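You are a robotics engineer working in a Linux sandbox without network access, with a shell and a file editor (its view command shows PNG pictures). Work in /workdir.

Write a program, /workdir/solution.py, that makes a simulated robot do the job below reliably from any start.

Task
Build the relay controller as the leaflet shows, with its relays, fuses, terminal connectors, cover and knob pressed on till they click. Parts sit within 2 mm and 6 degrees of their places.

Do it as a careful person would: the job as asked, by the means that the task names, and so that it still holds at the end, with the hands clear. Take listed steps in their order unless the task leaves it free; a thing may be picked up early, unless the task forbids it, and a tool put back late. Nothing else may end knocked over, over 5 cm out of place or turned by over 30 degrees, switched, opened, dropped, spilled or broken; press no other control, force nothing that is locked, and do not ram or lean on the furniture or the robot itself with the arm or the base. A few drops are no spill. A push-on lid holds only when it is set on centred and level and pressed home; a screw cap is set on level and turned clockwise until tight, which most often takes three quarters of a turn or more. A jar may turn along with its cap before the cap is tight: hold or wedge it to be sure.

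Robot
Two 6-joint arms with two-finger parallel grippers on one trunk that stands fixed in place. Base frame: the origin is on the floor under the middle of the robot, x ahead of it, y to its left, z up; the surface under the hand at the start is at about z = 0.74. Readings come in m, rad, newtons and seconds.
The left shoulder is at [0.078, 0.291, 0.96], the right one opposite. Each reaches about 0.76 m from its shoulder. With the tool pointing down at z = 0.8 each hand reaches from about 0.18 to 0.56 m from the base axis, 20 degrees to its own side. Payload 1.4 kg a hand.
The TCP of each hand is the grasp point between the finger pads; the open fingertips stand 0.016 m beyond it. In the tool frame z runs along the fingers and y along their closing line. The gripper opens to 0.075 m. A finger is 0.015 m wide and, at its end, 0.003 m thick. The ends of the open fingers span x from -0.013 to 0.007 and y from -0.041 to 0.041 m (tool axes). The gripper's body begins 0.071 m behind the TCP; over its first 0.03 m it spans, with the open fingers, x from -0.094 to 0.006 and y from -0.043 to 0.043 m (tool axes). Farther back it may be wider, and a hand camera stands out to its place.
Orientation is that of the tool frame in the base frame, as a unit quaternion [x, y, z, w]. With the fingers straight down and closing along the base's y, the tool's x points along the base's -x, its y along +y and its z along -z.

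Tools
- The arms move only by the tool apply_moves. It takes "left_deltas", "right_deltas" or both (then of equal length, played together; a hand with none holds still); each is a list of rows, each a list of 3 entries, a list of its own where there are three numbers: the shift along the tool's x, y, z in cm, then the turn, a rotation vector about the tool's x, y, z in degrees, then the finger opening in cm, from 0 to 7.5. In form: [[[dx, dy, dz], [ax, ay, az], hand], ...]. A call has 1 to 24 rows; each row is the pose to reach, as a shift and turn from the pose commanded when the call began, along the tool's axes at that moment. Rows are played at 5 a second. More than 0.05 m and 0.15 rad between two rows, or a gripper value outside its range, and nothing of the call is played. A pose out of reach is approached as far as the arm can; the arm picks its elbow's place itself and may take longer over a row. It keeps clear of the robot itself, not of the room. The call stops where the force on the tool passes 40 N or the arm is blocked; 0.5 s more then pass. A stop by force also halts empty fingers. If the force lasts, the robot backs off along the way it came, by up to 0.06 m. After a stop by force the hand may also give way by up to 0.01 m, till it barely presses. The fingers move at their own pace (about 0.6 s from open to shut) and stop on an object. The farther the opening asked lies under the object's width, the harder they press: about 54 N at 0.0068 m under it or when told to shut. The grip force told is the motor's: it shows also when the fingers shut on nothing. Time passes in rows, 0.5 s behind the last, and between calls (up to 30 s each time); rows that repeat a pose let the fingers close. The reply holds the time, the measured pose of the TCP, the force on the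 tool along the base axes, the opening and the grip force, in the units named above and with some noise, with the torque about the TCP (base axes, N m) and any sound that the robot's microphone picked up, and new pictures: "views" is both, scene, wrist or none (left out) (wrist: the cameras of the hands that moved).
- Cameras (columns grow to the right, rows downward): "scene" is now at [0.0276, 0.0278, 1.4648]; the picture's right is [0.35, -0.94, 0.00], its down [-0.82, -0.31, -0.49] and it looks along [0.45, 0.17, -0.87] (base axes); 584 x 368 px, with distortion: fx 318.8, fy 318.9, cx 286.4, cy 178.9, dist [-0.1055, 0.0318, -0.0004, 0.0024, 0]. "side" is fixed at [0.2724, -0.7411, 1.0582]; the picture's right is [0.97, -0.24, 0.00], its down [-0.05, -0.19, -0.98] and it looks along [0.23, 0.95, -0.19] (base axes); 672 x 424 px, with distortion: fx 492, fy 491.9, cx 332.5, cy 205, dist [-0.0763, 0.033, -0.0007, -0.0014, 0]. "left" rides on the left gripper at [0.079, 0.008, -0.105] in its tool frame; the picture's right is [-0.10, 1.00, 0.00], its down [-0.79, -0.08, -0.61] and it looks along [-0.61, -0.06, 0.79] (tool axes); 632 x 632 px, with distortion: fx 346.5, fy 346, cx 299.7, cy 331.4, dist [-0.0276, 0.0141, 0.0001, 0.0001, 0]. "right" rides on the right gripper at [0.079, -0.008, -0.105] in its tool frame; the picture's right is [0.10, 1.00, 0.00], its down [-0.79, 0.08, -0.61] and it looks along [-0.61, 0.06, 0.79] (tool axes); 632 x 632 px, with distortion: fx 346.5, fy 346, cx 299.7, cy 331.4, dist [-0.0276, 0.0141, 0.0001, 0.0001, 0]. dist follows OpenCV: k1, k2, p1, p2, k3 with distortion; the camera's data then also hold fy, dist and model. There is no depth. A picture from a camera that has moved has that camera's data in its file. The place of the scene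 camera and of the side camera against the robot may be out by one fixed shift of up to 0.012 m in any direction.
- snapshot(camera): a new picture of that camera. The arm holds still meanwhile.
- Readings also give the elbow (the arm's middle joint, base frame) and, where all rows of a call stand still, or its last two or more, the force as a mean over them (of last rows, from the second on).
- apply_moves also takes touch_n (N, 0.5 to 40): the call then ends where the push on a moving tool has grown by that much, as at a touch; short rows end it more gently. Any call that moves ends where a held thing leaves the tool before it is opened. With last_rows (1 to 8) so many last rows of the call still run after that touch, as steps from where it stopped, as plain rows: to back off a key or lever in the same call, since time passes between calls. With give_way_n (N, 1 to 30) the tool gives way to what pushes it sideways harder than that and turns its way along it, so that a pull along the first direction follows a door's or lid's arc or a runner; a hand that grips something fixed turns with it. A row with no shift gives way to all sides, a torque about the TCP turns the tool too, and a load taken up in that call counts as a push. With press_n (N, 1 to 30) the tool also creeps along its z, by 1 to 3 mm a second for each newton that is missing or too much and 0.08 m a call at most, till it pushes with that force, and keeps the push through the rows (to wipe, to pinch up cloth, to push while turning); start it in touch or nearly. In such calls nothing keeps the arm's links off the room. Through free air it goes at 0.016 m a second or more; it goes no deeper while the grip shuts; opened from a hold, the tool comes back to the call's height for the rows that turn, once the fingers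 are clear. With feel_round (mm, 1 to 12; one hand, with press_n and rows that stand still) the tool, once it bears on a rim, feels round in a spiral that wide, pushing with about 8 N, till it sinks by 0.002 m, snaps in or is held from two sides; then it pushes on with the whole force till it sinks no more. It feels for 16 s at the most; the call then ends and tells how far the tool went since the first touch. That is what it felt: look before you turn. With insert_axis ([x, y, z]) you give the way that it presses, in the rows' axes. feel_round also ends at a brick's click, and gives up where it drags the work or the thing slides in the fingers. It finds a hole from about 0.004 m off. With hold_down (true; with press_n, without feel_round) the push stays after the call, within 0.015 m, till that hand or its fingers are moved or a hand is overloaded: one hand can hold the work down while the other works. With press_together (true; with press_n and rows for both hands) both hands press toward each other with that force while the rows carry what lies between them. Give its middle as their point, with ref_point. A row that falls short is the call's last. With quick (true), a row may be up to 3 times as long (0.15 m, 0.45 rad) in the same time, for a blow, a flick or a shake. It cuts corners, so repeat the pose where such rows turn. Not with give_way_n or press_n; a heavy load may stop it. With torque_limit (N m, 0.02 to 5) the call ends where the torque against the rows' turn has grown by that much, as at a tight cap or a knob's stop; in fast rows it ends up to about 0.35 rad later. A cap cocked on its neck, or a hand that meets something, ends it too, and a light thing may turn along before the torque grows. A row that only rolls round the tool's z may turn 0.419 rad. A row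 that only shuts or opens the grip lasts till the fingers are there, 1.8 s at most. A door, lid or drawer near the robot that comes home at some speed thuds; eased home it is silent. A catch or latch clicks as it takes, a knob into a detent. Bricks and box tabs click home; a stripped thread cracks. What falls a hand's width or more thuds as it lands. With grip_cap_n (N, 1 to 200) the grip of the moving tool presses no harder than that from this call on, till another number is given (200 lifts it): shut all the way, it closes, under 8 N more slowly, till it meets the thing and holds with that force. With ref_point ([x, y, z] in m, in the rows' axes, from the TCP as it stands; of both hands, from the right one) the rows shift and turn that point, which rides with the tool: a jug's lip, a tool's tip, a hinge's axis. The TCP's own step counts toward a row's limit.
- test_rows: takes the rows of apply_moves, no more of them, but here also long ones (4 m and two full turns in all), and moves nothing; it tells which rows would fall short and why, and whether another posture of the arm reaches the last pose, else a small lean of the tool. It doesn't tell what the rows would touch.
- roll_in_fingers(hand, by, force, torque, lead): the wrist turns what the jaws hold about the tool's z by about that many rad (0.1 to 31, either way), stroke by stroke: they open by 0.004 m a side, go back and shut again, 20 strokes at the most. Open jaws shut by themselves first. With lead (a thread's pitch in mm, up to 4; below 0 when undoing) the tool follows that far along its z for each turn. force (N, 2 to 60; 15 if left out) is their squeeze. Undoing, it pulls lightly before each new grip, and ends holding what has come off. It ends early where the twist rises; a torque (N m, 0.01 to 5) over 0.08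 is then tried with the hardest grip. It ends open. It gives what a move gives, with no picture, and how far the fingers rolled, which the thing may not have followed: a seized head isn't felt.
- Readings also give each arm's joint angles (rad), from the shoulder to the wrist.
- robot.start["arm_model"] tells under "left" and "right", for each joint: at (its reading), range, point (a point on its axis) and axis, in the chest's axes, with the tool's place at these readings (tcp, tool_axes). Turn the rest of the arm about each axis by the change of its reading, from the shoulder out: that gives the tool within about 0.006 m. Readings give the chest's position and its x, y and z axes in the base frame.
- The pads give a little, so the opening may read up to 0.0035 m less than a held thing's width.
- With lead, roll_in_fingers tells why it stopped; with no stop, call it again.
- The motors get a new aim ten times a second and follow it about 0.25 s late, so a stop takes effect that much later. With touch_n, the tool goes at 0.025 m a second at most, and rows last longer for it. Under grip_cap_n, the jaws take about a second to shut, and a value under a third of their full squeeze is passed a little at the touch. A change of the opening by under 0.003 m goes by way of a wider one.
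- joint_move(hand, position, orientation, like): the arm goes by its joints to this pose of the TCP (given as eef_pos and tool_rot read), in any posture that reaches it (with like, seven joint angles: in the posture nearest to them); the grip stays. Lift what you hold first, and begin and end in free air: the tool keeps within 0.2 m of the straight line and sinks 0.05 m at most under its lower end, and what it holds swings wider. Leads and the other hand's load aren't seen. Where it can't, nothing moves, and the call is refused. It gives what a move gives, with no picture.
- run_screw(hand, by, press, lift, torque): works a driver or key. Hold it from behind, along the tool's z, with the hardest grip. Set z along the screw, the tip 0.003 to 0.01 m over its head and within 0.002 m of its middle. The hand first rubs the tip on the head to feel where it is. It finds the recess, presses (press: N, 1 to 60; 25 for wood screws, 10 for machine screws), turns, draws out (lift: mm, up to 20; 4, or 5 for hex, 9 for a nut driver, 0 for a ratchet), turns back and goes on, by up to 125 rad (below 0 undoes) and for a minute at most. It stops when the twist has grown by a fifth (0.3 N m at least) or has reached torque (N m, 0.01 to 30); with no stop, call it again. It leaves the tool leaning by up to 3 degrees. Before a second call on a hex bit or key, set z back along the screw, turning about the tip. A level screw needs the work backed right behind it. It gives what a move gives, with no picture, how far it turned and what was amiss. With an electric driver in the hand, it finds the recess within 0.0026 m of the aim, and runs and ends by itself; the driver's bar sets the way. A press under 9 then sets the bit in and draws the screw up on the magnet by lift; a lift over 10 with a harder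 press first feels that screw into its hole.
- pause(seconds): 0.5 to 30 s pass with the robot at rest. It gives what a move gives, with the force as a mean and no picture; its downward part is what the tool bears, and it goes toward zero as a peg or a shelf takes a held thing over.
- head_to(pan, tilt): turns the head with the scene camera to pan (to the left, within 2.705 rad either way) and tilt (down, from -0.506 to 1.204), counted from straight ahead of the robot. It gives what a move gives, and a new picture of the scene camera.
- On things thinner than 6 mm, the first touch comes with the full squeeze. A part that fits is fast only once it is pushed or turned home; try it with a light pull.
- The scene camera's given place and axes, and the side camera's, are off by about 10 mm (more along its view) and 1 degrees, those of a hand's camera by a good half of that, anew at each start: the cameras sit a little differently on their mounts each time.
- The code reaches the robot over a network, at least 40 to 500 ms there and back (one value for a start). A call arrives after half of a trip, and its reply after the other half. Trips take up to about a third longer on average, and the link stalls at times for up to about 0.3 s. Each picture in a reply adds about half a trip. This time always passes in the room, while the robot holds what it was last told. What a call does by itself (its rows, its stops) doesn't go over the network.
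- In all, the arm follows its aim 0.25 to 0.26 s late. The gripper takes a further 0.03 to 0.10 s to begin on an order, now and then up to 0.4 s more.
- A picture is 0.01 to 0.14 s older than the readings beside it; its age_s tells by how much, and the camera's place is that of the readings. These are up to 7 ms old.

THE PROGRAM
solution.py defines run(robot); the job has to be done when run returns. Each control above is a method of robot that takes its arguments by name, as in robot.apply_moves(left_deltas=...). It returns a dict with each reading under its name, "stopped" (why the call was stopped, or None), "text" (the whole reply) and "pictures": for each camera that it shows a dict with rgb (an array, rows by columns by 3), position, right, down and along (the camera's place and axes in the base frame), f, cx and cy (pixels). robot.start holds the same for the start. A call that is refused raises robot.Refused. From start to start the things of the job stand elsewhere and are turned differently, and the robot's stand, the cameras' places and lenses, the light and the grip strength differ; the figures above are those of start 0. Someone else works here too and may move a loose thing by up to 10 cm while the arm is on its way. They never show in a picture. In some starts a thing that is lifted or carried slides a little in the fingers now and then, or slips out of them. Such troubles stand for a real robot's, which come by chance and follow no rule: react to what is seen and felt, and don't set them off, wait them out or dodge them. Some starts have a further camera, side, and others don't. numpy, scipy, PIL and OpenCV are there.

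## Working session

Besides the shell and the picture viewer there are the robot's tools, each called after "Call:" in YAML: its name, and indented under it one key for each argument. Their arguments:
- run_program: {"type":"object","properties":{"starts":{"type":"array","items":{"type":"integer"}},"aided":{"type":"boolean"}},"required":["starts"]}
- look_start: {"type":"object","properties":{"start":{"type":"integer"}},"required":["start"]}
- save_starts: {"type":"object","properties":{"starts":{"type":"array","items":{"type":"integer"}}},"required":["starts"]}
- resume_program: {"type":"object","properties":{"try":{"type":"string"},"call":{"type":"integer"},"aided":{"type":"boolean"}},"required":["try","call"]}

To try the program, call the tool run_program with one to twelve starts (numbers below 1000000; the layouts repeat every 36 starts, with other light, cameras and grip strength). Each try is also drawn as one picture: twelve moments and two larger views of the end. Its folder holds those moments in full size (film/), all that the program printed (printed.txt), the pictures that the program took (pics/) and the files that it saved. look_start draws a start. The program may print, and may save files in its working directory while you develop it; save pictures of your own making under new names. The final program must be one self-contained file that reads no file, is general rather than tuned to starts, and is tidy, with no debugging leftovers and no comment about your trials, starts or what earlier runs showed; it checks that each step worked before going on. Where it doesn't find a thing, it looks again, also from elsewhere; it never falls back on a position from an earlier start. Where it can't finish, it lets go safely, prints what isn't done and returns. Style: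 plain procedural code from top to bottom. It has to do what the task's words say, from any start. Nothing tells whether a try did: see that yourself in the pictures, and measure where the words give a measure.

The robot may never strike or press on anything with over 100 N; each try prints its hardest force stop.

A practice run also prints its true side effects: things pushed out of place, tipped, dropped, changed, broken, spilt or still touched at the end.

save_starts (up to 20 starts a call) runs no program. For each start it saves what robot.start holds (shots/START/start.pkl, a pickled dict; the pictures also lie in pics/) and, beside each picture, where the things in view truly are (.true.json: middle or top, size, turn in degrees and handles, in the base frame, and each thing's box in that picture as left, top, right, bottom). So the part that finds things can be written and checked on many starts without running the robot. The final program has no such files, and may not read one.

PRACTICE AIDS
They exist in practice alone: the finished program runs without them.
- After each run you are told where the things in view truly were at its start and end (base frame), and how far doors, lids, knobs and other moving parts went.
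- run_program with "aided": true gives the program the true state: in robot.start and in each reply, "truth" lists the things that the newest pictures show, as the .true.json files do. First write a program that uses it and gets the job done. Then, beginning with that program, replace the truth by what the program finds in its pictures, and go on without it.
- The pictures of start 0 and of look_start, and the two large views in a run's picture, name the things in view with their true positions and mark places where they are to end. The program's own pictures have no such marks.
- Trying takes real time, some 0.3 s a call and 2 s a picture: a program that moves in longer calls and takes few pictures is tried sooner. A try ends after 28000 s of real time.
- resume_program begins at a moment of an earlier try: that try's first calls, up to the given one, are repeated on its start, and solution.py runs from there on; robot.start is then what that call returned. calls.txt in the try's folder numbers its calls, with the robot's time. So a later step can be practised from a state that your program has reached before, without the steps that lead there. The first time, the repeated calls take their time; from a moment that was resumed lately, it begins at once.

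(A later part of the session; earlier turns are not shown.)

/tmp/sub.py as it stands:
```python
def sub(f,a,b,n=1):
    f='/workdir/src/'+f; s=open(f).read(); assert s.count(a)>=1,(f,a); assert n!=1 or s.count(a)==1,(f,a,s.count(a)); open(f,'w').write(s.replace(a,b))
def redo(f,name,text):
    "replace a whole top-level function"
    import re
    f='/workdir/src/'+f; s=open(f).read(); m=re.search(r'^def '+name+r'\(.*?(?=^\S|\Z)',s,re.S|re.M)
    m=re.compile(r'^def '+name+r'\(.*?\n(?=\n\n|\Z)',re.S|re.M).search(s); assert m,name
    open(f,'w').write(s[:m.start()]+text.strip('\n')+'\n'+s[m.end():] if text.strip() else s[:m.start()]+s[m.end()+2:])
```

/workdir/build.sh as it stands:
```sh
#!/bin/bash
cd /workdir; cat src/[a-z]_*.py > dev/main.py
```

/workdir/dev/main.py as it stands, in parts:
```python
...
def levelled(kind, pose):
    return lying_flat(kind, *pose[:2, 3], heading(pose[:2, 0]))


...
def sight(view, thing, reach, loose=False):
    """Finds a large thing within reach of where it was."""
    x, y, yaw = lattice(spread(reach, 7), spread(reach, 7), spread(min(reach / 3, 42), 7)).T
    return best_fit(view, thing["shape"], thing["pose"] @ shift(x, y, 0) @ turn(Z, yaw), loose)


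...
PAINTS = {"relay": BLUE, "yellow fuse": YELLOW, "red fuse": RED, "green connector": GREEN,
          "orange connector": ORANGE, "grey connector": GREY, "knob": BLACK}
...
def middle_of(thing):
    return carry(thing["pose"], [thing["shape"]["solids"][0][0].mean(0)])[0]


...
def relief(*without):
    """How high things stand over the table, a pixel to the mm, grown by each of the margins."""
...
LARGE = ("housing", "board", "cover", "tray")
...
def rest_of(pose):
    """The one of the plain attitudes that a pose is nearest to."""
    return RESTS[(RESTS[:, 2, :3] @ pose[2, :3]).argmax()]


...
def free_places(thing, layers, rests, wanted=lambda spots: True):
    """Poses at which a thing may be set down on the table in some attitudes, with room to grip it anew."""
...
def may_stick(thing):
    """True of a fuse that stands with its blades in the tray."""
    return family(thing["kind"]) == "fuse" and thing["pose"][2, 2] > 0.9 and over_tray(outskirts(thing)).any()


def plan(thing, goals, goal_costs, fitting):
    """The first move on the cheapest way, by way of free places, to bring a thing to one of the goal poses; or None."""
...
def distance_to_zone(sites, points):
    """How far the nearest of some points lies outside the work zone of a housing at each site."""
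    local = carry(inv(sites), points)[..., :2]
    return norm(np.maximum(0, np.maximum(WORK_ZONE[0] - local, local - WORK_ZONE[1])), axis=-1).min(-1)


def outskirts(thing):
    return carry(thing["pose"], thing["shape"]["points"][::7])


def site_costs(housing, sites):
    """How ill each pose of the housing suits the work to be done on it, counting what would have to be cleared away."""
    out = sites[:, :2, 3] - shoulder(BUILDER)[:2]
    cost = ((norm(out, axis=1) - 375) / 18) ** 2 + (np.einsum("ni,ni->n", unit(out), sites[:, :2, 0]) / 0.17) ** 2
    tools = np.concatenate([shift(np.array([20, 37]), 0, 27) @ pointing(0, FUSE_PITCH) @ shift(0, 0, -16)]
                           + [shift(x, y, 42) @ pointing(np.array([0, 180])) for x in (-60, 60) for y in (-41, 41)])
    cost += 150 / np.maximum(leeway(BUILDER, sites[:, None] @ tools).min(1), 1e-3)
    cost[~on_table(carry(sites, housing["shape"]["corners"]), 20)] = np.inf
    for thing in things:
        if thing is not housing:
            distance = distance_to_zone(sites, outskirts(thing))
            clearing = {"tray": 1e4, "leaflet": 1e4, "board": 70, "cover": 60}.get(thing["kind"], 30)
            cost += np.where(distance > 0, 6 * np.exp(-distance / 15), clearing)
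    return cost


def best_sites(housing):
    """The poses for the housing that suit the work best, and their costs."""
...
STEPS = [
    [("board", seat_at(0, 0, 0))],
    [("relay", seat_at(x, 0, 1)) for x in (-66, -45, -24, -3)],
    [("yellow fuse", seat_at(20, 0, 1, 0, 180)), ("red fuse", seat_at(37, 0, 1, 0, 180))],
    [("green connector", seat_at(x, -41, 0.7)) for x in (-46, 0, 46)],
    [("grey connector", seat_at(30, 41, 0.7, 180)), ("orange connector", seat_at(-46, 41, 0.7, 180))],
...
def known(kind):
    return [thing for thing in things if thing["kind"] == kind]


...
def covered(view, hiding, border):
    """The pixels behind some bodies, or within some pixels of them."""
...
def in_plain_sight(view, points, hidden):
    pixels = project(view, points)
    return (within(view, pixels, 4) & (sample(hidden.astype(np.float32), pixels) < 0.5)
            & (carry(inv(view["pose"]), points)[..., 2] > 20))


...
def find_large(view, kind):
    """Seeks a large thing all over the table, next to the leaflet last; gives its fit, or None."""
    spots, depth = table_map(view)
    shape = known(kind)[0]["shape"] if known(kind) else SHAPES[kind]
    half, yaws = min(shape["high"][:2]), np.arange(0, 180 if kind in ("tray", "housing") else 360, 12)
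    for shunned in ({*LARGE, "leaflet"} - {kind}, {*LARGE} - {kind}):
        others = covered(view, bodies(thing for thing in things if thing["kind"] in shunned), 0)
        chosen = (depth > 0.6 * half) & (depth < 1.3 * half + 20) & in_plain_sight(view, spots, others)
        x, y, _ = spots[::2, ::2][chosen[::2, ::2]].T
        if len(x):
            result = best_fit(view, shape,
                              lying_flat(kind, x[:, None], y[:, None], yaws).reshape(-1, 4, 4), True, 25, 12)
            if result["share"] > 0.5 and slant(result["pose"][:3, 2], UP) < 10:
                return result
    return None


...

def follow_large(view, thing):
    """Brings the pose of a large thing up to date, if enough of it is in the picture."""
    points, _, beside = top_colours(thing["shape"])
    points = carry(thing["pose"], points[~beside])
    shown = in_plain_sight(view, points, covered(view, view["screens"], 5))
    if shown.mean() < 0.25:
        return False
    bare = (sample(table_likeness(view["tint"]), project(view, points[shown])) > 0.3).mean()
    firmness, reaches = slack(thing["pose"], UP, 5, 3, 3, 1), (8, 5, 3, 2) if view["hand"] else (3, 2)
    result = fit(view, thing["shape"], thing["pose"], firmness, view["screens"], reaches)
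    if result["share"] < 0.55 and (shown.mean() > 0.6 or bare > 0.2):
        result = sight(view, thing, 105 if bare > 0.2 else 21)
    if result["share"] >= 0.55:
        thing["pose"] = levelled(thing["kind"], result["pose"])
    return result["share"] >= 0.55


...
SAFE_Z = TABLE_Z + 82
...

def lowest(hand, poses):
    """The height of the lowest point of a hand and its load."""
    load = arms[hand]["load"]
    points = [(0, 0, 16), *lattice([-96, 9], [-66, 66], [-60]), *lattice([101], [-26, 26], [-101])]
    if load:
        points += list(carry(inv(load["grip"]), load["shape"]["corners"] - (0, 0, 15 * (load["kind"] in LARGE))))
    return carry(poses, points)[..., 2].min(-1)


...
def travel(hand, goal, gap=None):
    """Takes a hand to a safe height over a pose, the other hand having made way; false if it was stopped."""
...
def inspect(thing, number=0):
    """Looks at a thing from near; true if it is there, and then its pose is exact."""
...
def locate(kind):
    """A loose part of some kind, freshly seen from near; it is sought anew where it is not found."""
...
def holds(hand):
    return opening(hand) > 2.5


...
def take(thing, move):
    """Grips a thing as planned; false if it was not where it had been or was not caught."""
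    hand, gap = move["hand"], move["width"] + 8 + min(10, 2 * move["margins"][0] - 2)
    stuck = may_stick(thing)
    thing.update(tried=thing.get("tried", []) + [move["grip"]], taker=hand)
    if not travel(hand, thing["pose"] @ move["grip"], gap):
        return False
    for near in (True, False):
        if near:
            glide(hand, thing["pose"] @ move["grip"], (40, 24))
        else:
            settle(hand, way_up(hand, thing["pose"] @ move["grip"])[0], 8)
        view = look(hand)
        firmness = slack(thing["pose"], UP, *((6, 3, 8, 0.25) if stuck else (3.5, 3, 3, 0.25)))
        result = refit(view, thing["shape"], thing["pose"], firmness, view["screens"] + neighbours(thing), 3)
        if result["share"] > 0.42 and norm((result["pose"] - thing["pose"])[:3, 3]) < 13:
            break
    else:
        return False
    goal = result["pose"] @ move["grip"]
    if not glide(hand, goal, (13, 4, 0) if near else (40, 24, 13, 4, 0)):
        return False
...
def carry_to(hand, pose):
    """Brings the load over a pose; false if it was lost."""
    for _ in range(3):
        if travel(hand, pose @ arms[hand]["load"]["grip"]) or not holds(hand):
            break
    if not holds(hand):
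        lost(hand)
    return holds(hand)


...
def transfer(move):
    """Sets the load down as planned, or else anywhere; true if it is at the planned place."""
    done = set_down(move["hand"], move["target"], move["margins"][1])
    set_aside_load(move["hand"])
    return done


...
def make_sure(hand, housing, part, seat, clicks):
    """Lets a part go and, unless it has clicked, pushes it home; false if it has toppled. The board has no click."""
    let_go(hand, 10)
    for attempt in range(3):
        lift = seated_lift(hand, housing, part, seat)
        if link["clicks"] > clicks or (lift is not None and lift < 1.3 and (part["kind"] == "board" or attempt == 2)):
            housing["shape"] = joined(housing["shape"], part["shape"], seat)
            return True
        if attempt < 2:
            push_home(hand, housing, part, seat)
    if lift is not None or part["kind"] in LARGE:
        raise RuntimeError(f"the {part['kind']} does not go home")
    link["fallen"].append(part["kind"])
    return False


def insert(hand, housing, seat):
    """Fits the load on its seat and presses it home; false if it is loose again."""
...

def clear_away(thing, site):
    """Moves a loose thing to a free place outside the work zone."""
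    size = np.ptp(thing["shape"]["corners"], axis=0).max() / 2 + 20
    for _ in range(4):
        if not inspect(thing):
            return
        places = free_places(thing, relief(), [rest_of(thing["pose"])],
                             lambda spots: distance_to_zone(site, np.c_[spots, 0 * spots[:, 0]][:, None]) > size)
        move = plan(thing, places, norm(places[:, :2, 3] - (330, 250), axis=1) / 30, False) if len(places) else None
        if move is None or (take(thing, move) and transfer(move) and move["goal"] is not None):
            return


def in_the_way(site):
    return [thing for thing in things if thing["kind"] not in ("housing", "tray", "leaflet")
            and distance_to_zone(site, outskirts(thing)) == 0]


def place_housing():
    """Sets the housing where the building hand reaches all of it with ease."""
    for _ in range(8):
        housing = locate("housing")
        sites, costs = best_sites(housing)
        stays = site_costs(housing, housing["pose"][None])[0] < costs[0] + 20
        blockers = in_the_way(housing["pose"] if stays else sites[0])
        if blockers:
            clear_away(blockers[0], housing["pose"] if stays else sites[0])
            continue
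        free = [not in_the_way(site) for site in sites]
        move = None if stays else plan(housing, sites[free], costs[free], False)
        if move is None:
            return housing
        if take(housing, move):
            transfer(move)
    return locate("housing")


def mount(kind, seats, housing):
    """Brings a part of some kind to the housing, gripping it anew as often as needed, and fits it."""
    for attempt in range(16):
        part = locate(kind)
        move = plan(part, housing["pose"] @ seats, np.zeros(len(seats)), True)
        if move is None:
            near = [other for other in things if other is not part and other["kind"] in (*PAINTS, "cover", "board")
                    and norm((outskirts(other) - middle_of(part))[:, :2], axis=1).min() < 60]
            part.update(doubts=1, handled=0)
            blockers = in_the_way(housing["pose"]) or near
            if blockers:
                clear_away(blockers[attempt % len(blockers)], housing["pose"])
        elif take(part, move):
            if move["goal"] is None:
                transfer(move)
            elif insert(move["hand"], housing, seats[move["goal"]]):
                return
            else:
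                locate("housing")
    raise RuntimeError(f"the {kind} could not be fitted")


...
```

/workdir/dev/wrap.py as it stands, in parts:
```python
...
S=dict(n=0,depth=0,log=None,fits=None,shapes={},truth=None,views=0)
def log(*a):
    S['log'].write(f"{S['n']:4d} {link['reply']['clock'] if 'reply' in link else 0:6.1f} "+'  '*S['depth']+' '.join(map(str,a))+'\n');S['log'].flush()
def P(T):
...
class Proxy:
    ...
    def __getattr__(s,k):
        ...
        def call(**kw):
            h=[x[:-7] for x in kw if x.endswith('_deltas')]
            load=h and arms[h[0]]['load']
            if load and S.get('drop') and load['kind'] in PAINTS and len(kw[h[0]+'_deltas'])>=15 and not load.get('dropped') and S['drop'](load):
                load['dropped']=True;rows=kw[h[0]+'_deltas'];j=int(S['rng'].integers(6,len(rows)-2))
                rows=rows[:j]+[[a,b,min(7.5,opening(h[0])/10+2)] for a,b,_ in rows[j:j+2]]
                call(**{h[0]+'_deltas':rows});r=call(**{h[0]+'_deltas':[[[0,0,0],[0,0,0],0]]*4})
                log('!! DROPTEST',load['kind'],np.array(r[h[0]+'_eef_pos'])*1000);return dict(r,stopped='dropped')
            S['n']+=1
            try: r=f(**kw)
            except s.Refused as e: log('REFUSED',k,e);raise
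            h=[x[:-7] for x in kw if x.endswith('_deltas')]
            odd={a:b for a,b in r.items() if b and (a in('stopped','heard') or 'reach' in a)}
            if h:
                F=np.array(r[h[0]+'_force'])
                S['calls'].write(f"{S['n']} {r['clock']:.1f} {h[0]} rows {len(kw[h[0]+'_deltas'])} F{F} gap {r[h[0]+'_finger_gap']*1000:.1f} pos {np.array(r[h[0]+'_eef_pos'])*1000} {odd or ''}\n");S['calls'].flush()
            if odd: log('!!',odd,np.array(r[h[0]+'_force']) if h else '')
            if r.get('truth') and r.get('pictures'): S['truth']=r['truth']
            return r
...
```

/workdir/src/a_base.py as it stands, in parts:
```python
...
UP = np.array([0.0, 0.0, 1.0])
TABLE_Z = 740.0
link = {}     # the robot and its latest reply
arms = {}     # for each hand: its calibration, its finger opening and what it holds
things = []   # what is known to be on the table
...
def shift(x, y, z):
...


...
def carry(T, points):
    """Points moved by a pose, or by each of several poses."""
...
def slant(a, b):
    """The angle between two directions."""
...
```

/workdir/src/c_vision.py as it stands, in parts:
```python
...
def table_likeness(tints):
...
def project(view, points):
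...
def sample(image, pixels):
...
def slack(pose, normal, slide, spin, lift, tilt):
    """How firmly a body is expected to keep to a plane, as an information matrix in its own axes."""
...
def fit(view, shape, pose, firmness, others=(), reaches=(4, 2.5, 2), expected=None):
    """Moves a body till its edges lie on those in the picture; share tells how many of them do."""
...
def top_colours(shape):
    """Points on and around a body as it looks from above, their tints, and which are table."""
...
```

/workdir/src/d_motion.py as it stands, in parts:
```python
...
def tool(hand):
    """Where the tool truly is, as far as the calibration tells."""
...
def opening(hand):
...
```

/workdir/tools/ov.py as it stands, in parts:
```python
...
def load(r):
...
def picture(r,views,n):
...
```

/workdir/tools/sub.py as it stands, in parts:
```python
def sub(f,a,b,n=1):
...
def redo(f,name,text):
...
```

View /workdir/v.png

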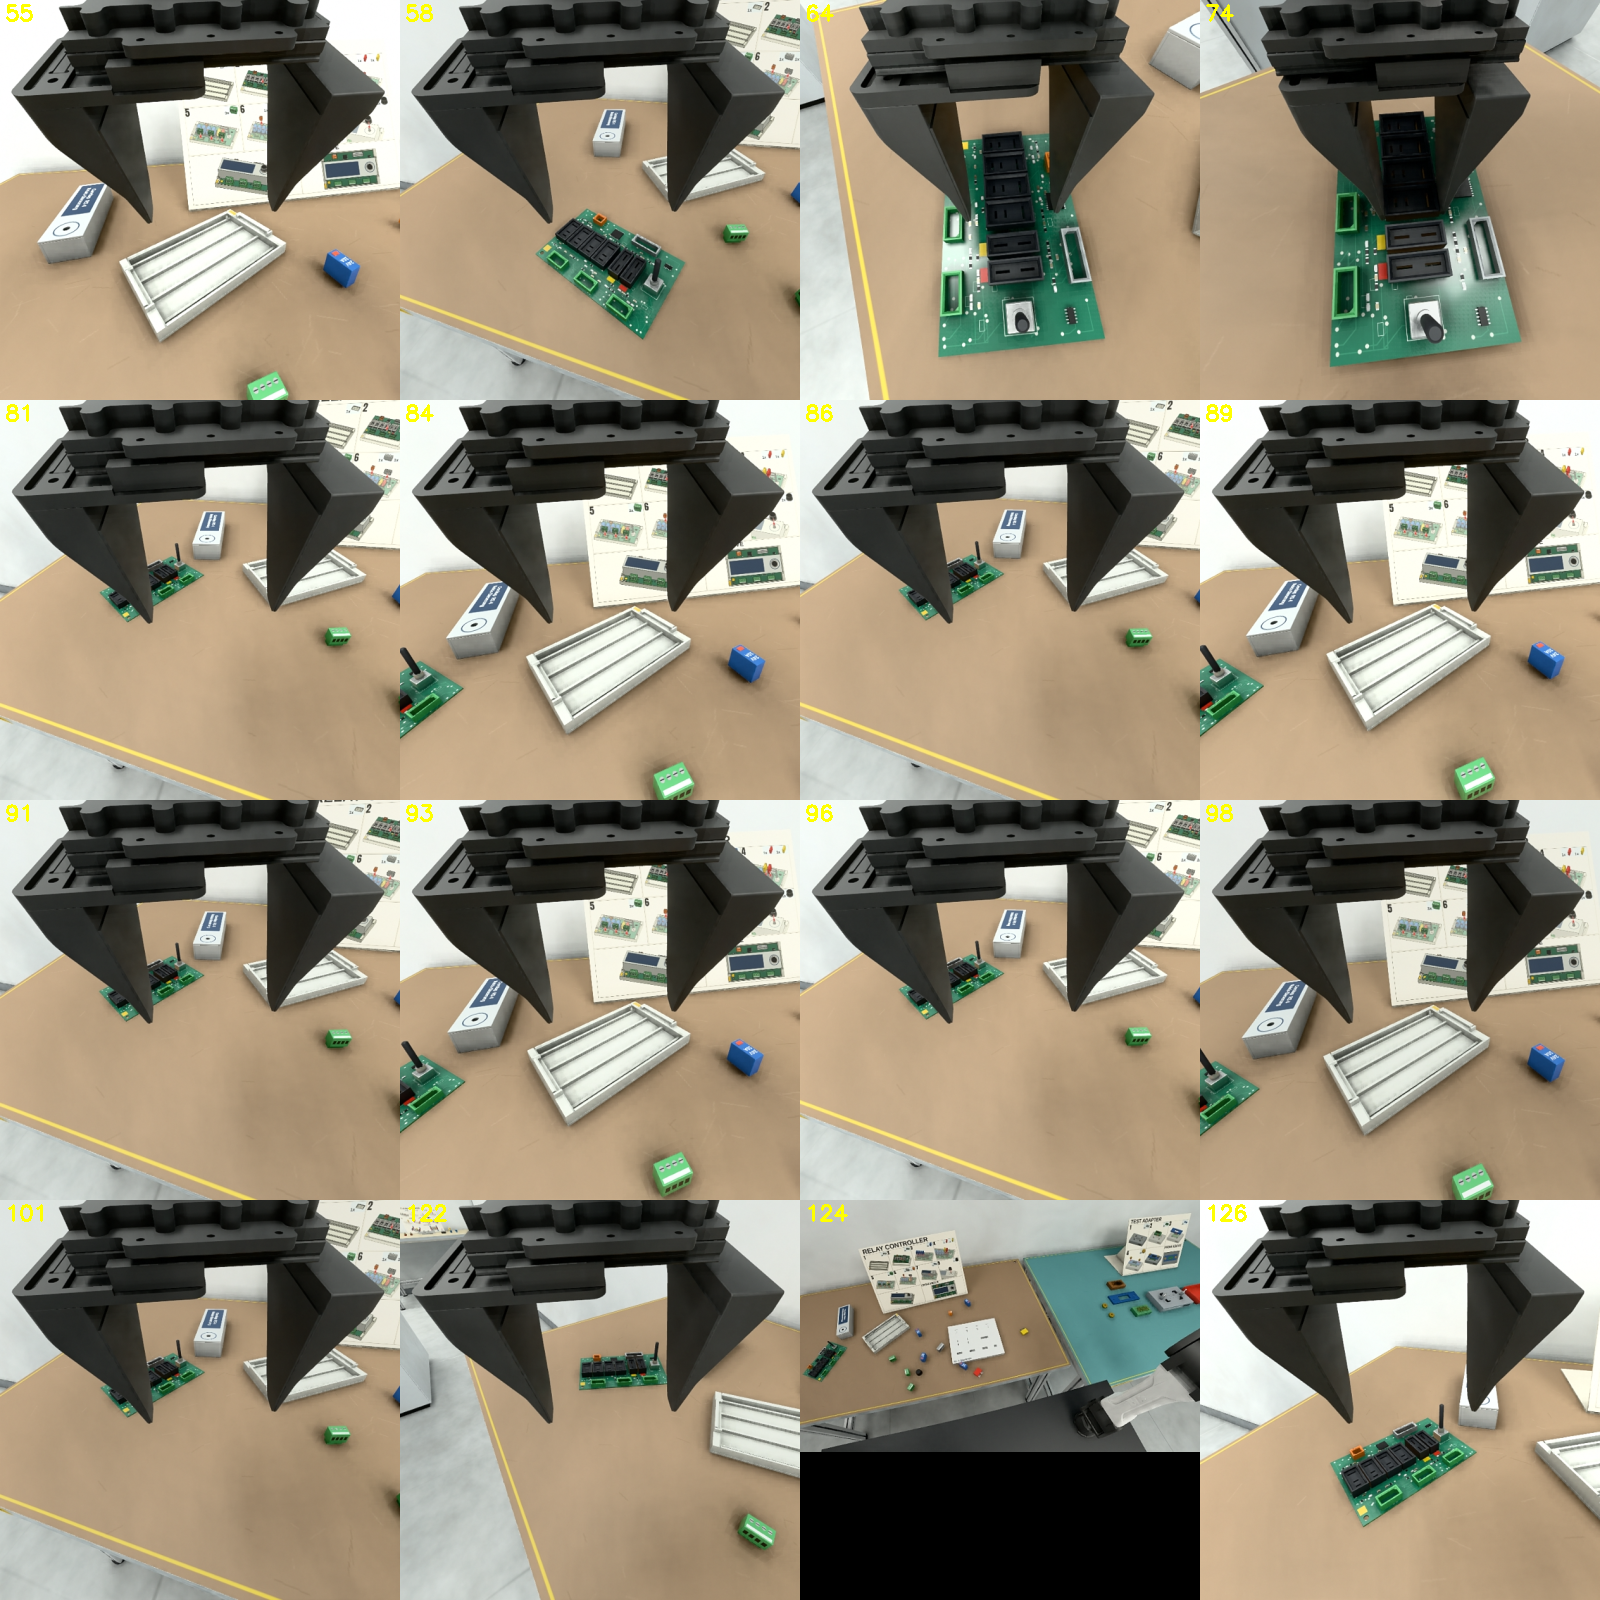

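```bash
cd /workdir && python - <<'EOF'
import json,numpy as np
np.set_printoptions(precision=0,suppress=True)
for n in (58,64,74,81,86,122,126,132):
    d=json.load(open(f'runs/050_start308/pics/{n:03d}_left.json'))
    p=np.array(d['position'])*1000;r,dn,a=(np.array(d[k]) for k in('right','down','along'))
    ray=a-0.3*dn; t=(755-p[2])/ray[2]
    # tool centre
    print(n,'cam',p,'aim',p+t*ray,'dist',round(t*np.linalg.norm(ray)))
EOF
sed -n '44,66p' runs/050_start308/calls.txt | tr '\n' ';'; grep -n "plan\|take\|set_down\|inspect" runs/051_start308/log.txt | head -14 | cut -c1-250
```

```text
58 cam [253. 386. 988.] aim [381. 432. 755.] dist 270
64 cam [378. 384. 904.] aim [381. 408. 755.] dist 151
74 cam [577. 539. 895.] aim [551. 556. 755.] dist 143
81 cam [257. 389. 991.] aim [387. 436. 755.] dist 273
86 cam [260. 388. 988.] aim [388. 434. 755.] dist 269
122 cam [322. 302. 989.] aim [392. 429. 755.] dist 276
126 cam [345. 475. 948.] aim [508. 561. 755.] dist 267
132 cam [581. 540. 893.] aim [553. 558. 755.] dist 142
44 98.2 s apply_moves;45 98.5 s snapshot;46 102.2 s apply_moves;47 104.9 s apply_moves;48 107.7 s apply_moves;49 107.9 s snapshot;50 110.3 s apply_moves;51 112.5 s apply_moves;52 113.8 s apply_moves;53 115.6 s apply_moves;54 120.3 s apply_moves;55 121.5 s apply_moves;56 124.2 s apply_moves;57 124.5 s snapshot;58 127.1 s apply_moves;59 132.8 s apply_moves;60 136.1 s apply_moves;61 140.7 s apply_moves;62 140.9 s snapshot;63 144.6 s apply_moves;64 144.8 s snapshot;65 148.2 s apply_moves;66 148.4 s snapshot;49:  41   89.8     inspect <housing (616.3,326.7,740.0 y124.5)> 0
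58:  43   94.8     inspect <board (408.2,438.4,741.6 y-110.8)>
64:  45   98.4     plan <board (406.3,439.8,741.6 y-110.7)> -> [left w34 grip[-18.8   0.  179. ]@[-1.8 -0.  18.8] ->(535.0,574.0,741.6 y-30.0) cost 0 goal 1 margins [10 10]]  
65:  45   98.4     take <board (406.3,439.8,741.6 y-110.7)>
68:  53  116.6     set_down left (535.0,574.0,741.6 y-30.0) 10
74:  64  138.4     inspect <housing (615.8,328.4,740.0 y124.6)> 0
82:  67  145.7   plan <housing (618.0,325.0,740.0 y124.2)> -> [left w33 grip[ 0. 12.  0.]@[ 1.8  0.  20.6] ->(400.2,423.8,740.0 y110.0) cost 0 goal 0 margins [10 10]]  
83:  67  145.7   take <housing (618.0,325.0,740.0 y124.2)>
88:  75  161.9     inspect <housing (618.0,325.0,740.0 y124.2)> 1
96:  77  166.9     inspect <housing (570.7,357.3,740.0 y124.3)> 2
106:  79  172.0   plan <housing (569.7,360.4,740.0 y124.5)> -> [left w33 grip[0. 0. 0.]@[-0.7  0.  20.5] ->(400.2,423.8,740.0 y110.0) cost 0 goal 0 margins [10 10]]  
107:  79  172.0   take <housing (569.7,360.4,740.0 y124.5)>
110:  88  193.8   set_down left (400.2,423.8,740.0 y110.0) 10
115:  98  213.6     inspect <housing (400.2,423.8,740.0 y110.0)> 0
```

```bash
cd /workdir && cp -r src src_050 && cat tools/sub.py && grep -n "SAFE_Z" src/*.py | cut -c1-150 && grep -n "def slack" -A12 src/c_vision.py && grep -n "def by_colours" -A22 src/c_vision.py && grep -n "def blend" -A32 src/c_vision.py && grep -n "^def fit" -A45 src/c_vision.py
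```

```text
def sub(f,a,b,n=1):
    f='/workdir/src/'+f.removesuffix('.py')+'.py'; s=open(f).read(); assert s.count(a)>=1,(f,a); assert n!=1 or s.count(a)==1,(f,a,s.count(a)); open(f,'w').write(s.replace(a,b))
def redo(f,name,text):
    "replace a whole top-level function"
    import re
    f='/workdir/src/'+f.removesuffix('.py')+'.py'; s=open(f).read(); m=re.search(r'^def '+name+r'\(.*?(?=^\S|\Z)',s,re.S|re.M)
    m=re.compile(r'^def '+name+r'\(.*?\n(?=\n\n|\Z)',re.S|re.M).search(s); assert m,name
    open(f,'w').write(s[:m.start()]+text.strip('\n')+'\n'+s[m.end():] if text.strip() else s[:m.start()]+s[m.end()+2:])
src/k_hands.py:5:SAFE_Z = TABLE_Z + 82
src/k_hands.py:28:    raised = shift(*inward.T, max(0, SAFE_Z - lowest(hand, pose))) @ pose
src/k_hands.py:50:        arc[:, 2, 3] += np.maximum(0, SAFE_Z - lowest(hand, arc))
src/k_hands.py:71:    poses[:, 2, 3] += np.maximum(0, SAFE_Z - lowest(hand, poses))
165:def slack(pose, normal, slide, spin, lift, tilt):
166-    """How firmly a body is expected to keep to a plane, as an information matrix in its own axes."""
167-    across = np.outer(pose[:3, :3].T @ normal, pose[:3, :3].T @ normal)
168-    along, zero = np.eye(3) - across, np.zeros((3, 3))
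169-    return np.block([[along / slide ** 2 + across / lift ** 2, zero], [zero, across / spin ** 2 + along / tilt ** 2]])
170-
171-
172-def image_slopes(view, T, points, directions):
173-    """How far body points move along picture directions as the body shifts and turns in its own axes."""
174-    seen = carry(T, points)
175-    inward = -(directions * seen[:, :2]).sum(1) / seen[:, 2]
176-    pull = np.c_[directions, inward] @ T[:3, :3] * view["focal"][0] / seen[:, 2:]
177-    return np.c_[pull, np.radians(np.cross(points, pull))]
266:def by_colours(view, shape, trials, apart, keep):
267-    """The trial poses under which an upright body's colours agree best with the picture."""
268-    points, tints, beside = top_colours(shape)
269-    blur = 0.008 * view["size"][0] if view["hand"] else 1.5
270-    image, scores = cv2.GaussianBlur(np.dstack([view["tint"], table_likeness(view["tint"])]), (0, 0), blur), []
271-    for batch in np.array_split(trials, 1 + len(trials) // 2000):
272-        pixels = lens(view, carry(inv(view["pose"]) @ batch, points))
273-        seen = sample(image, pixels)
274-        alike, bare = likeness(seen[..., :3], tints, np.float32(0.2)), seen[..., 3]
275-        merit = np.where(beside, bare - 0.7, alike + 0.2 - 1.5 * bare)
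276-        scores.append((merit * within(view, pixels)).mean(1))
277-    ends = carry(trials, [shape["low"], shape["high"]])
278-    return trials[best_distinct(np.concatenate(scores), ends, apart, keep)]
279-
200:def blend(view, shape, pose, firmness, others=(), blurs=(7, 3.5)):
201-    """Moves a body till its blurred colours lie on those in the picture: coarse, but from far off."""
202-    expected, to_camera = pose, inv(view["pose"])
203-    for blur in blurs:
204-        corners = project(view, carry(pose, shape["corners"]))
205-        low, high = np.maximum(corners.min(0) - 3 * blur, 0), np.minimum(corners.max(0) + 3 * blur, view["size"] - 1)
206-        if (high - low).min() < 4 * blur:
207-            break
208-        grid = np.stack(np.meshgrid(*(np.arange(a, b, blur / 1.3) for a, b in zip(low, high))), -1)
209-        directions = rays(view, grid.reshape(-1, 2))
210-        depth, paint, normal, owner = render(view["pose"], [(shape, pose)] + list(others), directions)
211-        layers = [layer.astype(np.float32).reshape(grid.shape[:2] + (-1,))
212-                  for layer in (tint(lit(paint, normal)), owner == 0, depth * (owner == 0), owner > 0)]
213-        wanted, cover, depth, hidden = (cv2.GaussianBlur(layer, (0, 0), 1.3).reshape(len(owner), -1)
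214-                                        for layer in layers)
215-        used = (cover[:, 0] > 0.02) & (hidden[:, 0] < 0.05)
216-        points = carry(inv(to_camera @ pose), (directions * depth)[used] / cover[used])
217-        image = cv2.GaussianBlur(view["tint"], (0, 0), blur)
218-        gradients = [cv2.Sobel(image, -1, *order, scale=1 / 8) for order in ((1, 0), (0, 1))]
219-        for _ in range(7 * used.any()):
220-            pixels = lens(view, carry(to_camera @ pose, points))
221-            misses = (wanted[used] - sample(image, pixels)) * (1, 1, 0.5)
222-            trust = np.repeat(150 * within(view, pixels) / (1 + (misses ** 2).sum(1) / 0.04), 3)
223-            steep = np.stack([sample(gradient, pixels) * (1, 1, 0.5) for gradient in gradients], -1)
224-            slopes = image_slopes(view, to_camera @ pose, np.repeat(points, 3, axis=0), steep.reshape(-1, 2))
225-            weighted = slopes.T * trust
226-            pose = pose @ twist(np.linalg.solve(weighted @ slopes + firmness,
227-                                                weighted @ misses.ravel() - firmness @ untwist(inv(expected) @ pose)))
228-    return pose
229-
230-
231-def best_distinct(scores, pixels, apart, keep):
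232-    """Indices of the best scoring poses whose points differ in the picture."""
180:def fit(view, shape, pose, firmness, others=(), reaches=(4, 2.5, 2), expected=None):
181-    """Moves a body till its edges lie on those in the picture; share tells how many of them do."""
182-    expected, to_camera = pose if expected is None else expected, inv(view["pose"])
183-    for reach in reaches:
184-        index, pixels, normals, steps = expected_edges(view, shape, pose, others, reach < 3.5)
185-        if len(index) < 8:
186-            return dict(pose=pose, share=0.0, found=0, weight=np.zeros((6, 6)))
187-        found, trust = find_edges(view, pixels, normals, steps, reach)
188-        for scale in np.geomspace(reach, max(0.5, reach / 5), 5):
189-            misses = ((found - lens(view, carry(to_camera @ pose, shape["points"][index]))) * normals).sum(1)
190-            slopes = image_slopes(view, to_camera @ pose, shape["points"][index], normals)
191-            weighted = slopes.T * trust / (1 + (misses / scale) ** 2) ** 2
192-            weight = weighted @ slopes
193-            pose = pose @ twist(np.linalg.solve(weight + firmness,
194-                                                weighted @ misses - firmness @ untwist(inv(expected) @ pose)))
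195-    good = (trust > 0) & (np.abs(misses) < 1)
196-    shares = eigh((slopes.T * good) @ slopes + firmness / 2, slopes.T @ slopes + firmness, eigvals_only=True)
197-    return dict(pose=pose, share=(good.mean() + shares[0]) / 2, found=good.sum(), weight=weight)
198-
199-
200-def blend(view, shape, pose, firmness, others=(), blurs=(7, 3.5)):
201-    """Moves a body till its blurred colours lie on those in the picture: coarse, but from far off."""
202-    expected, to_camera = pose, inv(view["pose"])
203-    for blur in blurs:
204-        corners = project(view, carry(pose, shape["corners"]))
205-        low, high = np.maximum(corners.min(0) - 3 * blur, 0), np.minimum(corners.max(0) + 3 * blur, view["size"] - 1)
206-        if (high - low).min() < 4 * blur:
207-            break
208-        grid = np.stack(np.meshgrid(*(np.arange(a, b, blur / 1.3) for a, b in zip(low, high))), -1)
209-        directions = rays(view, grid.reshape(-1, 2))
210-        depth, paint, normal, owner = render(view["pose"], [(shape, pose)] + list(others), directions)
211-        layers = [layer.astype(np.float32).reshape(grid.shape[:2] + (-1,))
212-                  for layer in (tint(lit(paint, normal)), owner == 0, depth * (owner == 0), owner > 0)]
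213-        wanted, cover, depth, hidden = (cv2.GaussianBlur(layer, (0, 0), 1.3).reshape(len(owner), -1)
214-                                        for layer in layers)
215-        used = (cover[:, 0] > 0.02) & (hidden[:, 0] < 0.05)
216-        points = carry(inv(to_camera @ pose), (directions * depth)[used] / cover[used])
217-        image = cv2.GaussianBlur(view["tint"], (0, 0), blur)
218-        gradients = [cv2.Sobel(image, -1, *order, scale=1 / 8) for order in ((1, 0), (0, 1))]
219-        for _ in range(7 * used.any()):
220-            pixels = lens(view, carry(to_camera @ pose, points))
221-            misses = (wanted[used] - sample(image, pixels)) * (1, 1, 0.5)
222-            trust = np.repeat(150 * within(view, pixels) / (1 + (misses ** 2).sum(1) / 0.04), 3)
223-            steep = np.stack([sample(gradient, pixels) * (1, 1, 0.5) for gradient in gradients], -1)
224-            slopes = image_slopes(view, to_camera @ pose, np.repeat(points, 3, axis=0), steep.reshape(-1, 2))
225-            weighted = slopes.T * trust
```

```bash
cd /workdir && sed -n 1,188p src/d_motion.py | grep -n "^def " ; grep -n "^def play" -A32 src/d_motion.py; grep -n "^def glide" -A14 src/d_motion.py;  grep -n "^def land" -A10 src/d_motion.py; cat tools/why.py | head -40
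```

```text
4:def reading(hand):
9:def corrected(hand, read):
13:def tool(hand):
18:def opening(hand):
22:def support(hand):
27:def strain(hand, pose, push, point):
33:def listen(reply):
38:def in_short_steps(hand, angles):
47:def drive(hand, angles, gap=None):
63:def play(hand, path, gap=None):
69:def straight(start, end, step=40.0):
76:def sweep(hand, start, end):
88:def move(hand, goal):
92:def settle(hand, goal, tolerance):
101:def glide(hand, goal, heights):
114:def bear(hand, pose, push, point, rows=5):
120:def land(hand, step):
130:def unloaded(hand, attitude, point):
136:def relax(hand, point):
141:def set_fingers(hand, gap):
145:def look(hand):
160:def overview(pan, tilt):
168:def find_fingers(hand):
181:def begin(robot):
63:def play(hand, path, gap=None):
64-    """Plays tool poses through free air, taking up what the joints have fallen short so far."""
65-    arms[hand]["asked"] = inverse(hand, tool(hand))
66-    return drive(hand, inverse(hand, np.array(path)), gap)
67-
68-
69-def straight(start, end, step=40.0):
70-    """Poses along a straight line, without its start."""
71-    way = untwist(inv(start) @ end)
72-    count = int(max(norm(way[:3]) / step, norm(way[3:]) / 7.5)) + 1
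73-    return [start @ twist(way * (k + 1) / count) for k in range(count)]
74-
75-
76-def sweep(hand, start, end):
77-    """Poses along an even motion of the joints that never dips, without its start."""
78-    first, last = inverse(hand, start), inverse(hand, end)
79-    for count in range(1, 200):
80-        share = np.linspace(0, 1, count + 1)
81-        path = forward(hand, first + share[:, None] * (last - first))
82-        path[:, 2, 3] = np.maximum(path[:, 2, 3], start[2, 3] + share * (end[2, 3] - start[2, 3]))
83-        steps = inv(path[:-1]) @ path[1:]
84-        if norm(steps[:, :3, 3], axis=1).max() < 44 and np.trace(steps, axis1=1, axis2=2).min() > 2 + 2 * np.cos(0.135):
85-            return list(path[1:])
86-
87-
88-def move(hand, goal):
89-    return play(hand, straight(tool(hand), goal) + [goal])
90-
91-
92-def settle(hand, goal, tolerance):
93-    """Moves to a pose, and again for what the soft joints fell short."""
94-    for _ in range(5):
95-        miss = untwist(inv(tool(hand)) @ goal)
101:def glide(hand, goal, heights):
102-    """Comes down on a pose by stages, each joint from one side, so that friction and play do not spoil the aim."""
103-    reach = norm((goal[:3, 3] - shoulder(hand))[:2])
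104-    slope = 0.03 * np.array([1, 0, 0, 0, reach / 190, 1.6])   # degrees per mm of height
105-    for height in [h for h in heights if h <= 25 or leeway(hand, shift(0, 0, h) @ goal) > 0]:
106-        here = inverse(hand, tool(hand))
107-        there = inverse(hand, shift(0, 0, height) @ goal) + min(height, 30) * slope
108-        count = int(min(norm(forward(hand, there)[:3, 3] - tool(hand)[:3, 3]) / 2, 7)) + 2
109-        if not play(hand, forward(hand, np.r_[np.linspace(here, there, count + 1)[1:], [there]])) or support(hand) > 9:
110-            return False
111-    return True
112-
113-
114-def bear(hand, pose, push, point, rows=5):
115-    """Goes evenly to a pose at which a point of the tool pushes with a force."""
120:def land(hand, step):
121-    """Lowers the tool from free air by six steps at most; true if it has come to bear on something."""
122-    start, free = tool(hand), min(support(hand), 3)
123-    arms[hand]["asked"] = inverse(hand, start)
124-    for depth in step * np.arange(1, 7):
125-        if not bear(hand, shift(0, 0, -depth) @ start, 0 * UP, 0 * UP, 2) or support(hand) > free + 1.6:
126-            return True
127-    return False
128-
129-
130-def unloaded(hand, attitude, point):
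import sys,pickle; sys.path[:0]=['/workdir/dev','/workdir/tools']
import main as M
from main import *
np.set_printoptions(precision=1,suppress=True,linewidth=200)
def restore(run,n):
    a,t,l,done,names,ids=pickle.load(open(f'/workdir/runs/{run}/state{n}.pkl','rb'))
    for x,i in zip(t,ids):
        if i in names: x['shape']=SHAPES[names[i]]
    arms.update(a);things[:]=t;link.update(l)
def parts(hand,T):
    q = inverse(hand, T) - arms[hand]["offset"]
    beyond = np.abs(carry(T, [(-32, 0, -23), (-44, 0, -120), (53, 0, -211), (88, 0, -115)])) - (130, 380, 950)
    ft = (norm(np.maximum(beyond, 0), axis=-1) - (93, 111, 27, 52))
    return np.c_[np.minimum(q - LOWEST, HIGHEST - q),ft/2,71 + 0.2 * q[..., 2] - q[..., 3], 148 + q[..., 1] - q[..., 2]]
def why(t):
    lay=relief(t)
    G=grips_at_rest(t['kind'],rest_of(t['pose']),True);g=np.array([x[0] for x in G]);w=np.array([x[1] for x in G]);T=t['pose']@g
    for h in SIDE:
        P=np.minimum(parts(h,T),parts(h,shift(0,0,25)@T));lw=P.min(1);r=np.array([room(lay,T[i:i+1],gripper_points(w[i]))[0] for i in range(len(T))])
        print(h,'offset',arms[h]['offset'],'ok leeway',(lw>.5).sum(),'with room',((lw>.5)&(r>0)).sum())
        for i in [i for i in np.argsort(-lw) if r[i]>0][:3]: print('   w',w[i],'room',r[i],'z',T[i,:3,2].round(2)*100,'x',T[i,:3,0].round(2)*100,P[i])
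```

```bash
cd /workdir && cat > /tmp/e1.py <<'EOF'
import sys; sys.path.insert(0,'/workdir/tools')
from sub import *
# tilted large things
redo('j_world','follow_large','''
def upset(thing):
    """True of a large thing that has slipped from the fingers or eluded them, and so may lie tilted on something."""
    return thing["kind"] in LARGE and bool(thing.get("tried"))


def follow_large(view, thing):
    """Brings the pose of a large thing up to date, if enough of it is in the picture."""
    points, _, beside = top_colours(thing["shape"])
    points = carry(thing["pose"], points[~beside])
    shown = in_plain_sight(view, points, covered(view, view["screens"], 5))
    if shown.mean() < 0.25:
        return False
    loose = upset(thing) and view["hand"] is not None
    bare = (sample(table_likeness(view["tint"]), project(view, points[shown])) > 0.3).mean()
    firmness, reaches = slack(thing["pose"], UP, 5, 3, 3, 1), (8, 5, 3, 2) if view["hand"] else (3, 2)
    result = fit(view, thing["shape"], thing["pose"], firmness, view["screens"], reaches)
    if loose:
        result = max(result, sight(view, thing, 105, True), key=lambda result: result["share"])
    elif result["share"] < 0.55 and (shown.mean() > 0.6 or bare > 0.2):
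        result = sight(view, thing, 105 if bare > 0.2 else 21)
    if result["share"] >= 0.55:
        corners, level = thing["shape"]["corners"], levelled(thing["kind"], result["pose"])
        raised = (carry(result["pose"], corners) - carry(level, corners))[:, 2].max() > 6
        thing["pose"] = result["pose"] if loose and raised else level
    return result["share"] >= 0.55
''')
sub('j_world','''slant(result["pose"][:3, 2], UP) < 10:''','''slant(result["pose"][:3, 2], UP) < (30 if known(kind) else 10):''')
sub('k_hands','''    stuck = may_stick(thing)
''','''    stuck = may_stick(thing)
    looseness = (6, 3, 8, 0.25) if stuck else (3.5, 3, 3, 2 if upset(thing) else 0.25)
''')
sub('k_hands','''slack(thing["pose"], UP, *((6, 3, 8, 0.25) if stuck else (3.5, 3, 3, 0.25)))''','''slack(thing["pose"], UP, *looseness)''')
redo('k_hands','lost','''
def mislay(thing):
    """Notes that a thing has come to lie somewhere near its pose, perhaps on something else."""
    if thing["kind"] in PAINTS:
        link["fallen"].append(thing["kind"])
    else:
        thing["tried"] = [thing["grip"]]
        things.append(thing)


def lost(hand):
    """Notes that a thing has left the fingers, somewhere on the way."""
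    thing, arms[hand]["load"] = arms[hand]["load"], None
    thing["pose"] = levelled(thing["kind"], tool(hand) @ inv(thing["grip"]))
    mislay(thing)
''')
sub('k_hands','''        if travel(hand, pose @ arms[hand]["load"]["grip"]) or not holds(hand):''','''        if not holds(hand) or travel(hand, pose @ arms[hand]["load"]["grip"]):''')
# safe height over whatever stands highest
sub('k_hands','SAFE_Z = TABLE_Z + 82\n','')
sub('k_hands','''def lowest(hand, poses):
    """The height of the lowest point of a hand and its load."""''','''def too_low(hand, poses):
    """How far a hand with its load would have to rise from each pose to pass safely over the things on the table."""''')
sub('k_hands','''    return carry(poses, points)[..., 2].min(-1)
''','''    tops = [carry(thing["pose"], thing["shape"]["corners"])[:, 2].max() for thing in things if thing["kind"] in LARGE]
    return np.maximum(0, max([TABLE_Z + 72, *tops]) + 10 - carry(poses, points)[..., 2].min(-1))
''')
sub('k_hands','max(0, SAFE_Z - lowest(hand, pose))','too_low(hand, pose)')
sub('k_hands','np.maximum(0, SAFE_Z - lowest(hand, arc))','too_low(hand, arc)')
sub('k_hands','np.maximum(0, SAFE_Z - lowest(hand, poses))','too_low(hand, poses)')
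# make_sure / mount
sub('l_fit','''    if lift is not None or part["kind"] in LARGE:
        raise RuntimeError(f"the {part['kind']} does not go home")
    link["fallen"].append(part["kind"])
''','''    if lift is not None and part["kind"] in PAINTS:
        raise RuntimeError(f"the {part['kind']} does not go home")
    mislay(part)
''')
sub('l_fit','false if it has toppled.','false if it lies loose.')
sub('l_fit','''            else:
                locate("housing")
''','''            elif not upset(part):
                locate("housing")
''')
redo('l_fit','clear_away','''
def clear_away(thing, site):
    """Moves a loose thing to a free place outside the work zone; one that cannot be moved is marked as fixed."""
    size = np.ptp(thing["shape"]["corners"], axis=0).max() / 2 + 20
    for attempt in range(5):
        if thing["kind"] in LARGE:
            locate(thing["kind"])
        elif not inspect(thing, attempt):
            if any(thing is other for other in things):
                continue
            return
        places = free_places(thing, relief(), [rest_of(thing["pose"])],
                             lambda spots: distance_to_zone(site, np.c_[spots, 0 * spots[:, 0]][:, None]) > size)
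        move = plan(thing, places, norm(places[:, :2, 3] - (330, 250), axis=1) / 30, False) if len(places) else None
        if move and take(thing, move) and transfer(move) and move["goal"] is not None:
            return
        if link["fallen"]:
            return
    thing["fixed"] = True
''')
sub('h_plan','''            clearing = {"tray": 1e4, "leaflet": 1e4, "board": 70, "cover": 60}.get(thing["kind"], 30)
''','''            clearing = {"tray": 1e4, "leaflet": 1e4, "board": 70, "cover": 60}.get(thing["kind"], 30)
            clearing += 500 * thing.get("fixed", False)
''')
EOF
python /tmp/e1.py && grep -n "lowest(" src/*.py tools/*.py | head; grep -n "def plantest\|place_housing\|best_sites" tools/plantest.py tools/stress.py | head
```

```text
tools/plantest.py:31:    H=first('housing');sites,c=best_sites(H);here=site_costs(H,H['pose'][None])[0];log.append(f'site {c[0]:.0f} {here:.0f}')
tools/stress.py:15:    H=first('housing');sites,c=best_sites(H);H['pose']=sites[0];H['shape']=joined(H['shape'],SHAPES['board'],STEPS[0][0][1][0])
```

```bash
cd /workdir && cat > /tmp/e2.py <<'EOF'
import sys; sys.path.insert(0,'/workdir/tools')
from sub import *
sub('l_fit','''        if link["fallen"]:
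            return
    thing["fixed"]''','''    thing["fixed"]''')
redo('l_fit','place_housing','''
def crowding(part):
    """The loose things that lie close by a part."""
    reach = 45 + np.ptp(part["shape"]["corners"], axis=0).max() / 2
    return [other for other in things if other is not part and other["kind"] in (*PAINTS, "cover", "board")
            and norm((outskirts(other) - middle_of(part))[:, :2], axis=1).min() < reach]


def place_housing():
    """Sets the housing where the building hand reaches all of it with ease."""
    for attempt in range(20):
        housing = locate("housing")
        sites, costs = best_sites(housing)
        stays = not upset(housing) and site_costs(housing, housing["pose"][None])[0] < costs[0] + 20
        site = housing["pose"] if stays else sites[0]
        free = [not in_the_way(each) for each in sites]
        move = None if stays or not free[0] else plan(housing, sites[free], costs[free], False)
        blockers = in_the_way(site) or ([] if stays or move else crowding(housing))
        if blockers:
            clear_away(blockers[attempt % len(blockers)], site)
        elif move is None:
            return housing
        elif take(housing, move):
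            transfer(move)
    return locate("housing")
''')
sub('l_fit','''            near = [other for other in things if other is not part and other["kind"] in (*PAINTS, "cover", "board")
                    and norm((outskirts(other) - middle_of(part))[:, :2], axis=1).min() < 60]
''','')
sub('l_fit','''in_the_way(housing["pose"]) or near''','''in_the_way(housing["pose"]) or crowding(part)''')
EOF
python /tmp/e2.py && python tools/wrapfmt.py src/*.py; ./build.sh && python - <<'EOF'
import re
s=open('/workdir/dev/wrap.py').read()
old=s[s.index("            if load and S.get('drop')"):s.index("            S['n']+=1\n            try")]
new='''            j=load and S.get('drop') and not load.get('dropped') and S['drop'](load,h[0],kw[h[0]+'_deltas'])
            if j:
                load['dropped']=True;rows=kw[h[0]+'_deltas']
                rows=rows[:j]+[[a,b,min(7.5,opening(h[0])/10+2)] for a,b,_ in rows[j:j+2]]
                call(**{h[0]+'_deltas':rows});r=call(**{h[0]+'_deltas':[[[0,0,0],[0,0,0],0]]*4})
                log('!! DROPTEST',load['kind'],np.array(r[h[0]+'_eef_pos'])*1000);return dict(r,stopped='dropped')
'''
open('/workdir/dev/wrap.py','w').write(s.replace(old,new))
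EOF
cat > solution.py <<'EOF'
import sys; sys.path.insert(0,'/workdir/dev')
import wrap,numpy as np
from wrap import M,S
count={}
def drop(load,hand,rows):
    "let a large part fall while it travels high over another thing"
    k=load['kind']
    if k not in M.LARGE or len(rows)<6 or M.too_low(hand,M.tool(hand))>12: return 0
    T=M.tool(hand);P=[(T@M.shift(*np.array(r[0])*10)@M.inv(load['grip']))[:3,3] for r in rows]
    if min(p[2] for p in P)<T[2,3]-70: return 0
    if k=='housing': targets=[M.middle_of(t) for t in M.things if t['kind'] in M.PAINTS or t['kind']=='cover'];lim=(0,70)
    else: targets=[M.known('housing')[0]['pose'][:3,3]];lim=[(0,30),(25,70),(60,130)][S['rng'].integers(3)]
    ok=[j for j in range(1,len(rows)-2) if any(lim[0]<M.norm((P[j]-t)[:2])<lim[1] for t in targets)]
    return int(S['rng'].choice(ok)) if ok else 0
def run(robot):
    M.STEPS[:]=[M.STEPS[0],M.STEPS[1][::3],M.STEPS[5]]
    wrap.run(robot,drop=drop)
EOF
cp solution.py dev/droplarge.py; export OMP_NUM_THREADS=1; timeout 300 python tools/plantest.py 14 20 | cut -c1-200
```

```text
14 24 4s site 8 150116 hou:l0 boa:l0 rel:l12l0 rel:l0 rel:r0l0 rel:r12l0 yel:l20l47 red:r0l47 gre:l0 gre:l12l0 gre:r20l0 gre:r32l0 ora:r20l0 cov:l0 kno:l0
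20 22 3s site 77 150107 CLEAR boa:l20 hou:l32 boa:l20 rel:l0 rel:l20l0 rel:l0 rel:r52l0 yel:r0l47 red:r0l47 gre:l0 gre:l0 gre:l0 gre:l0 ora:l45l0 cov:l45l0 kno:l0
```

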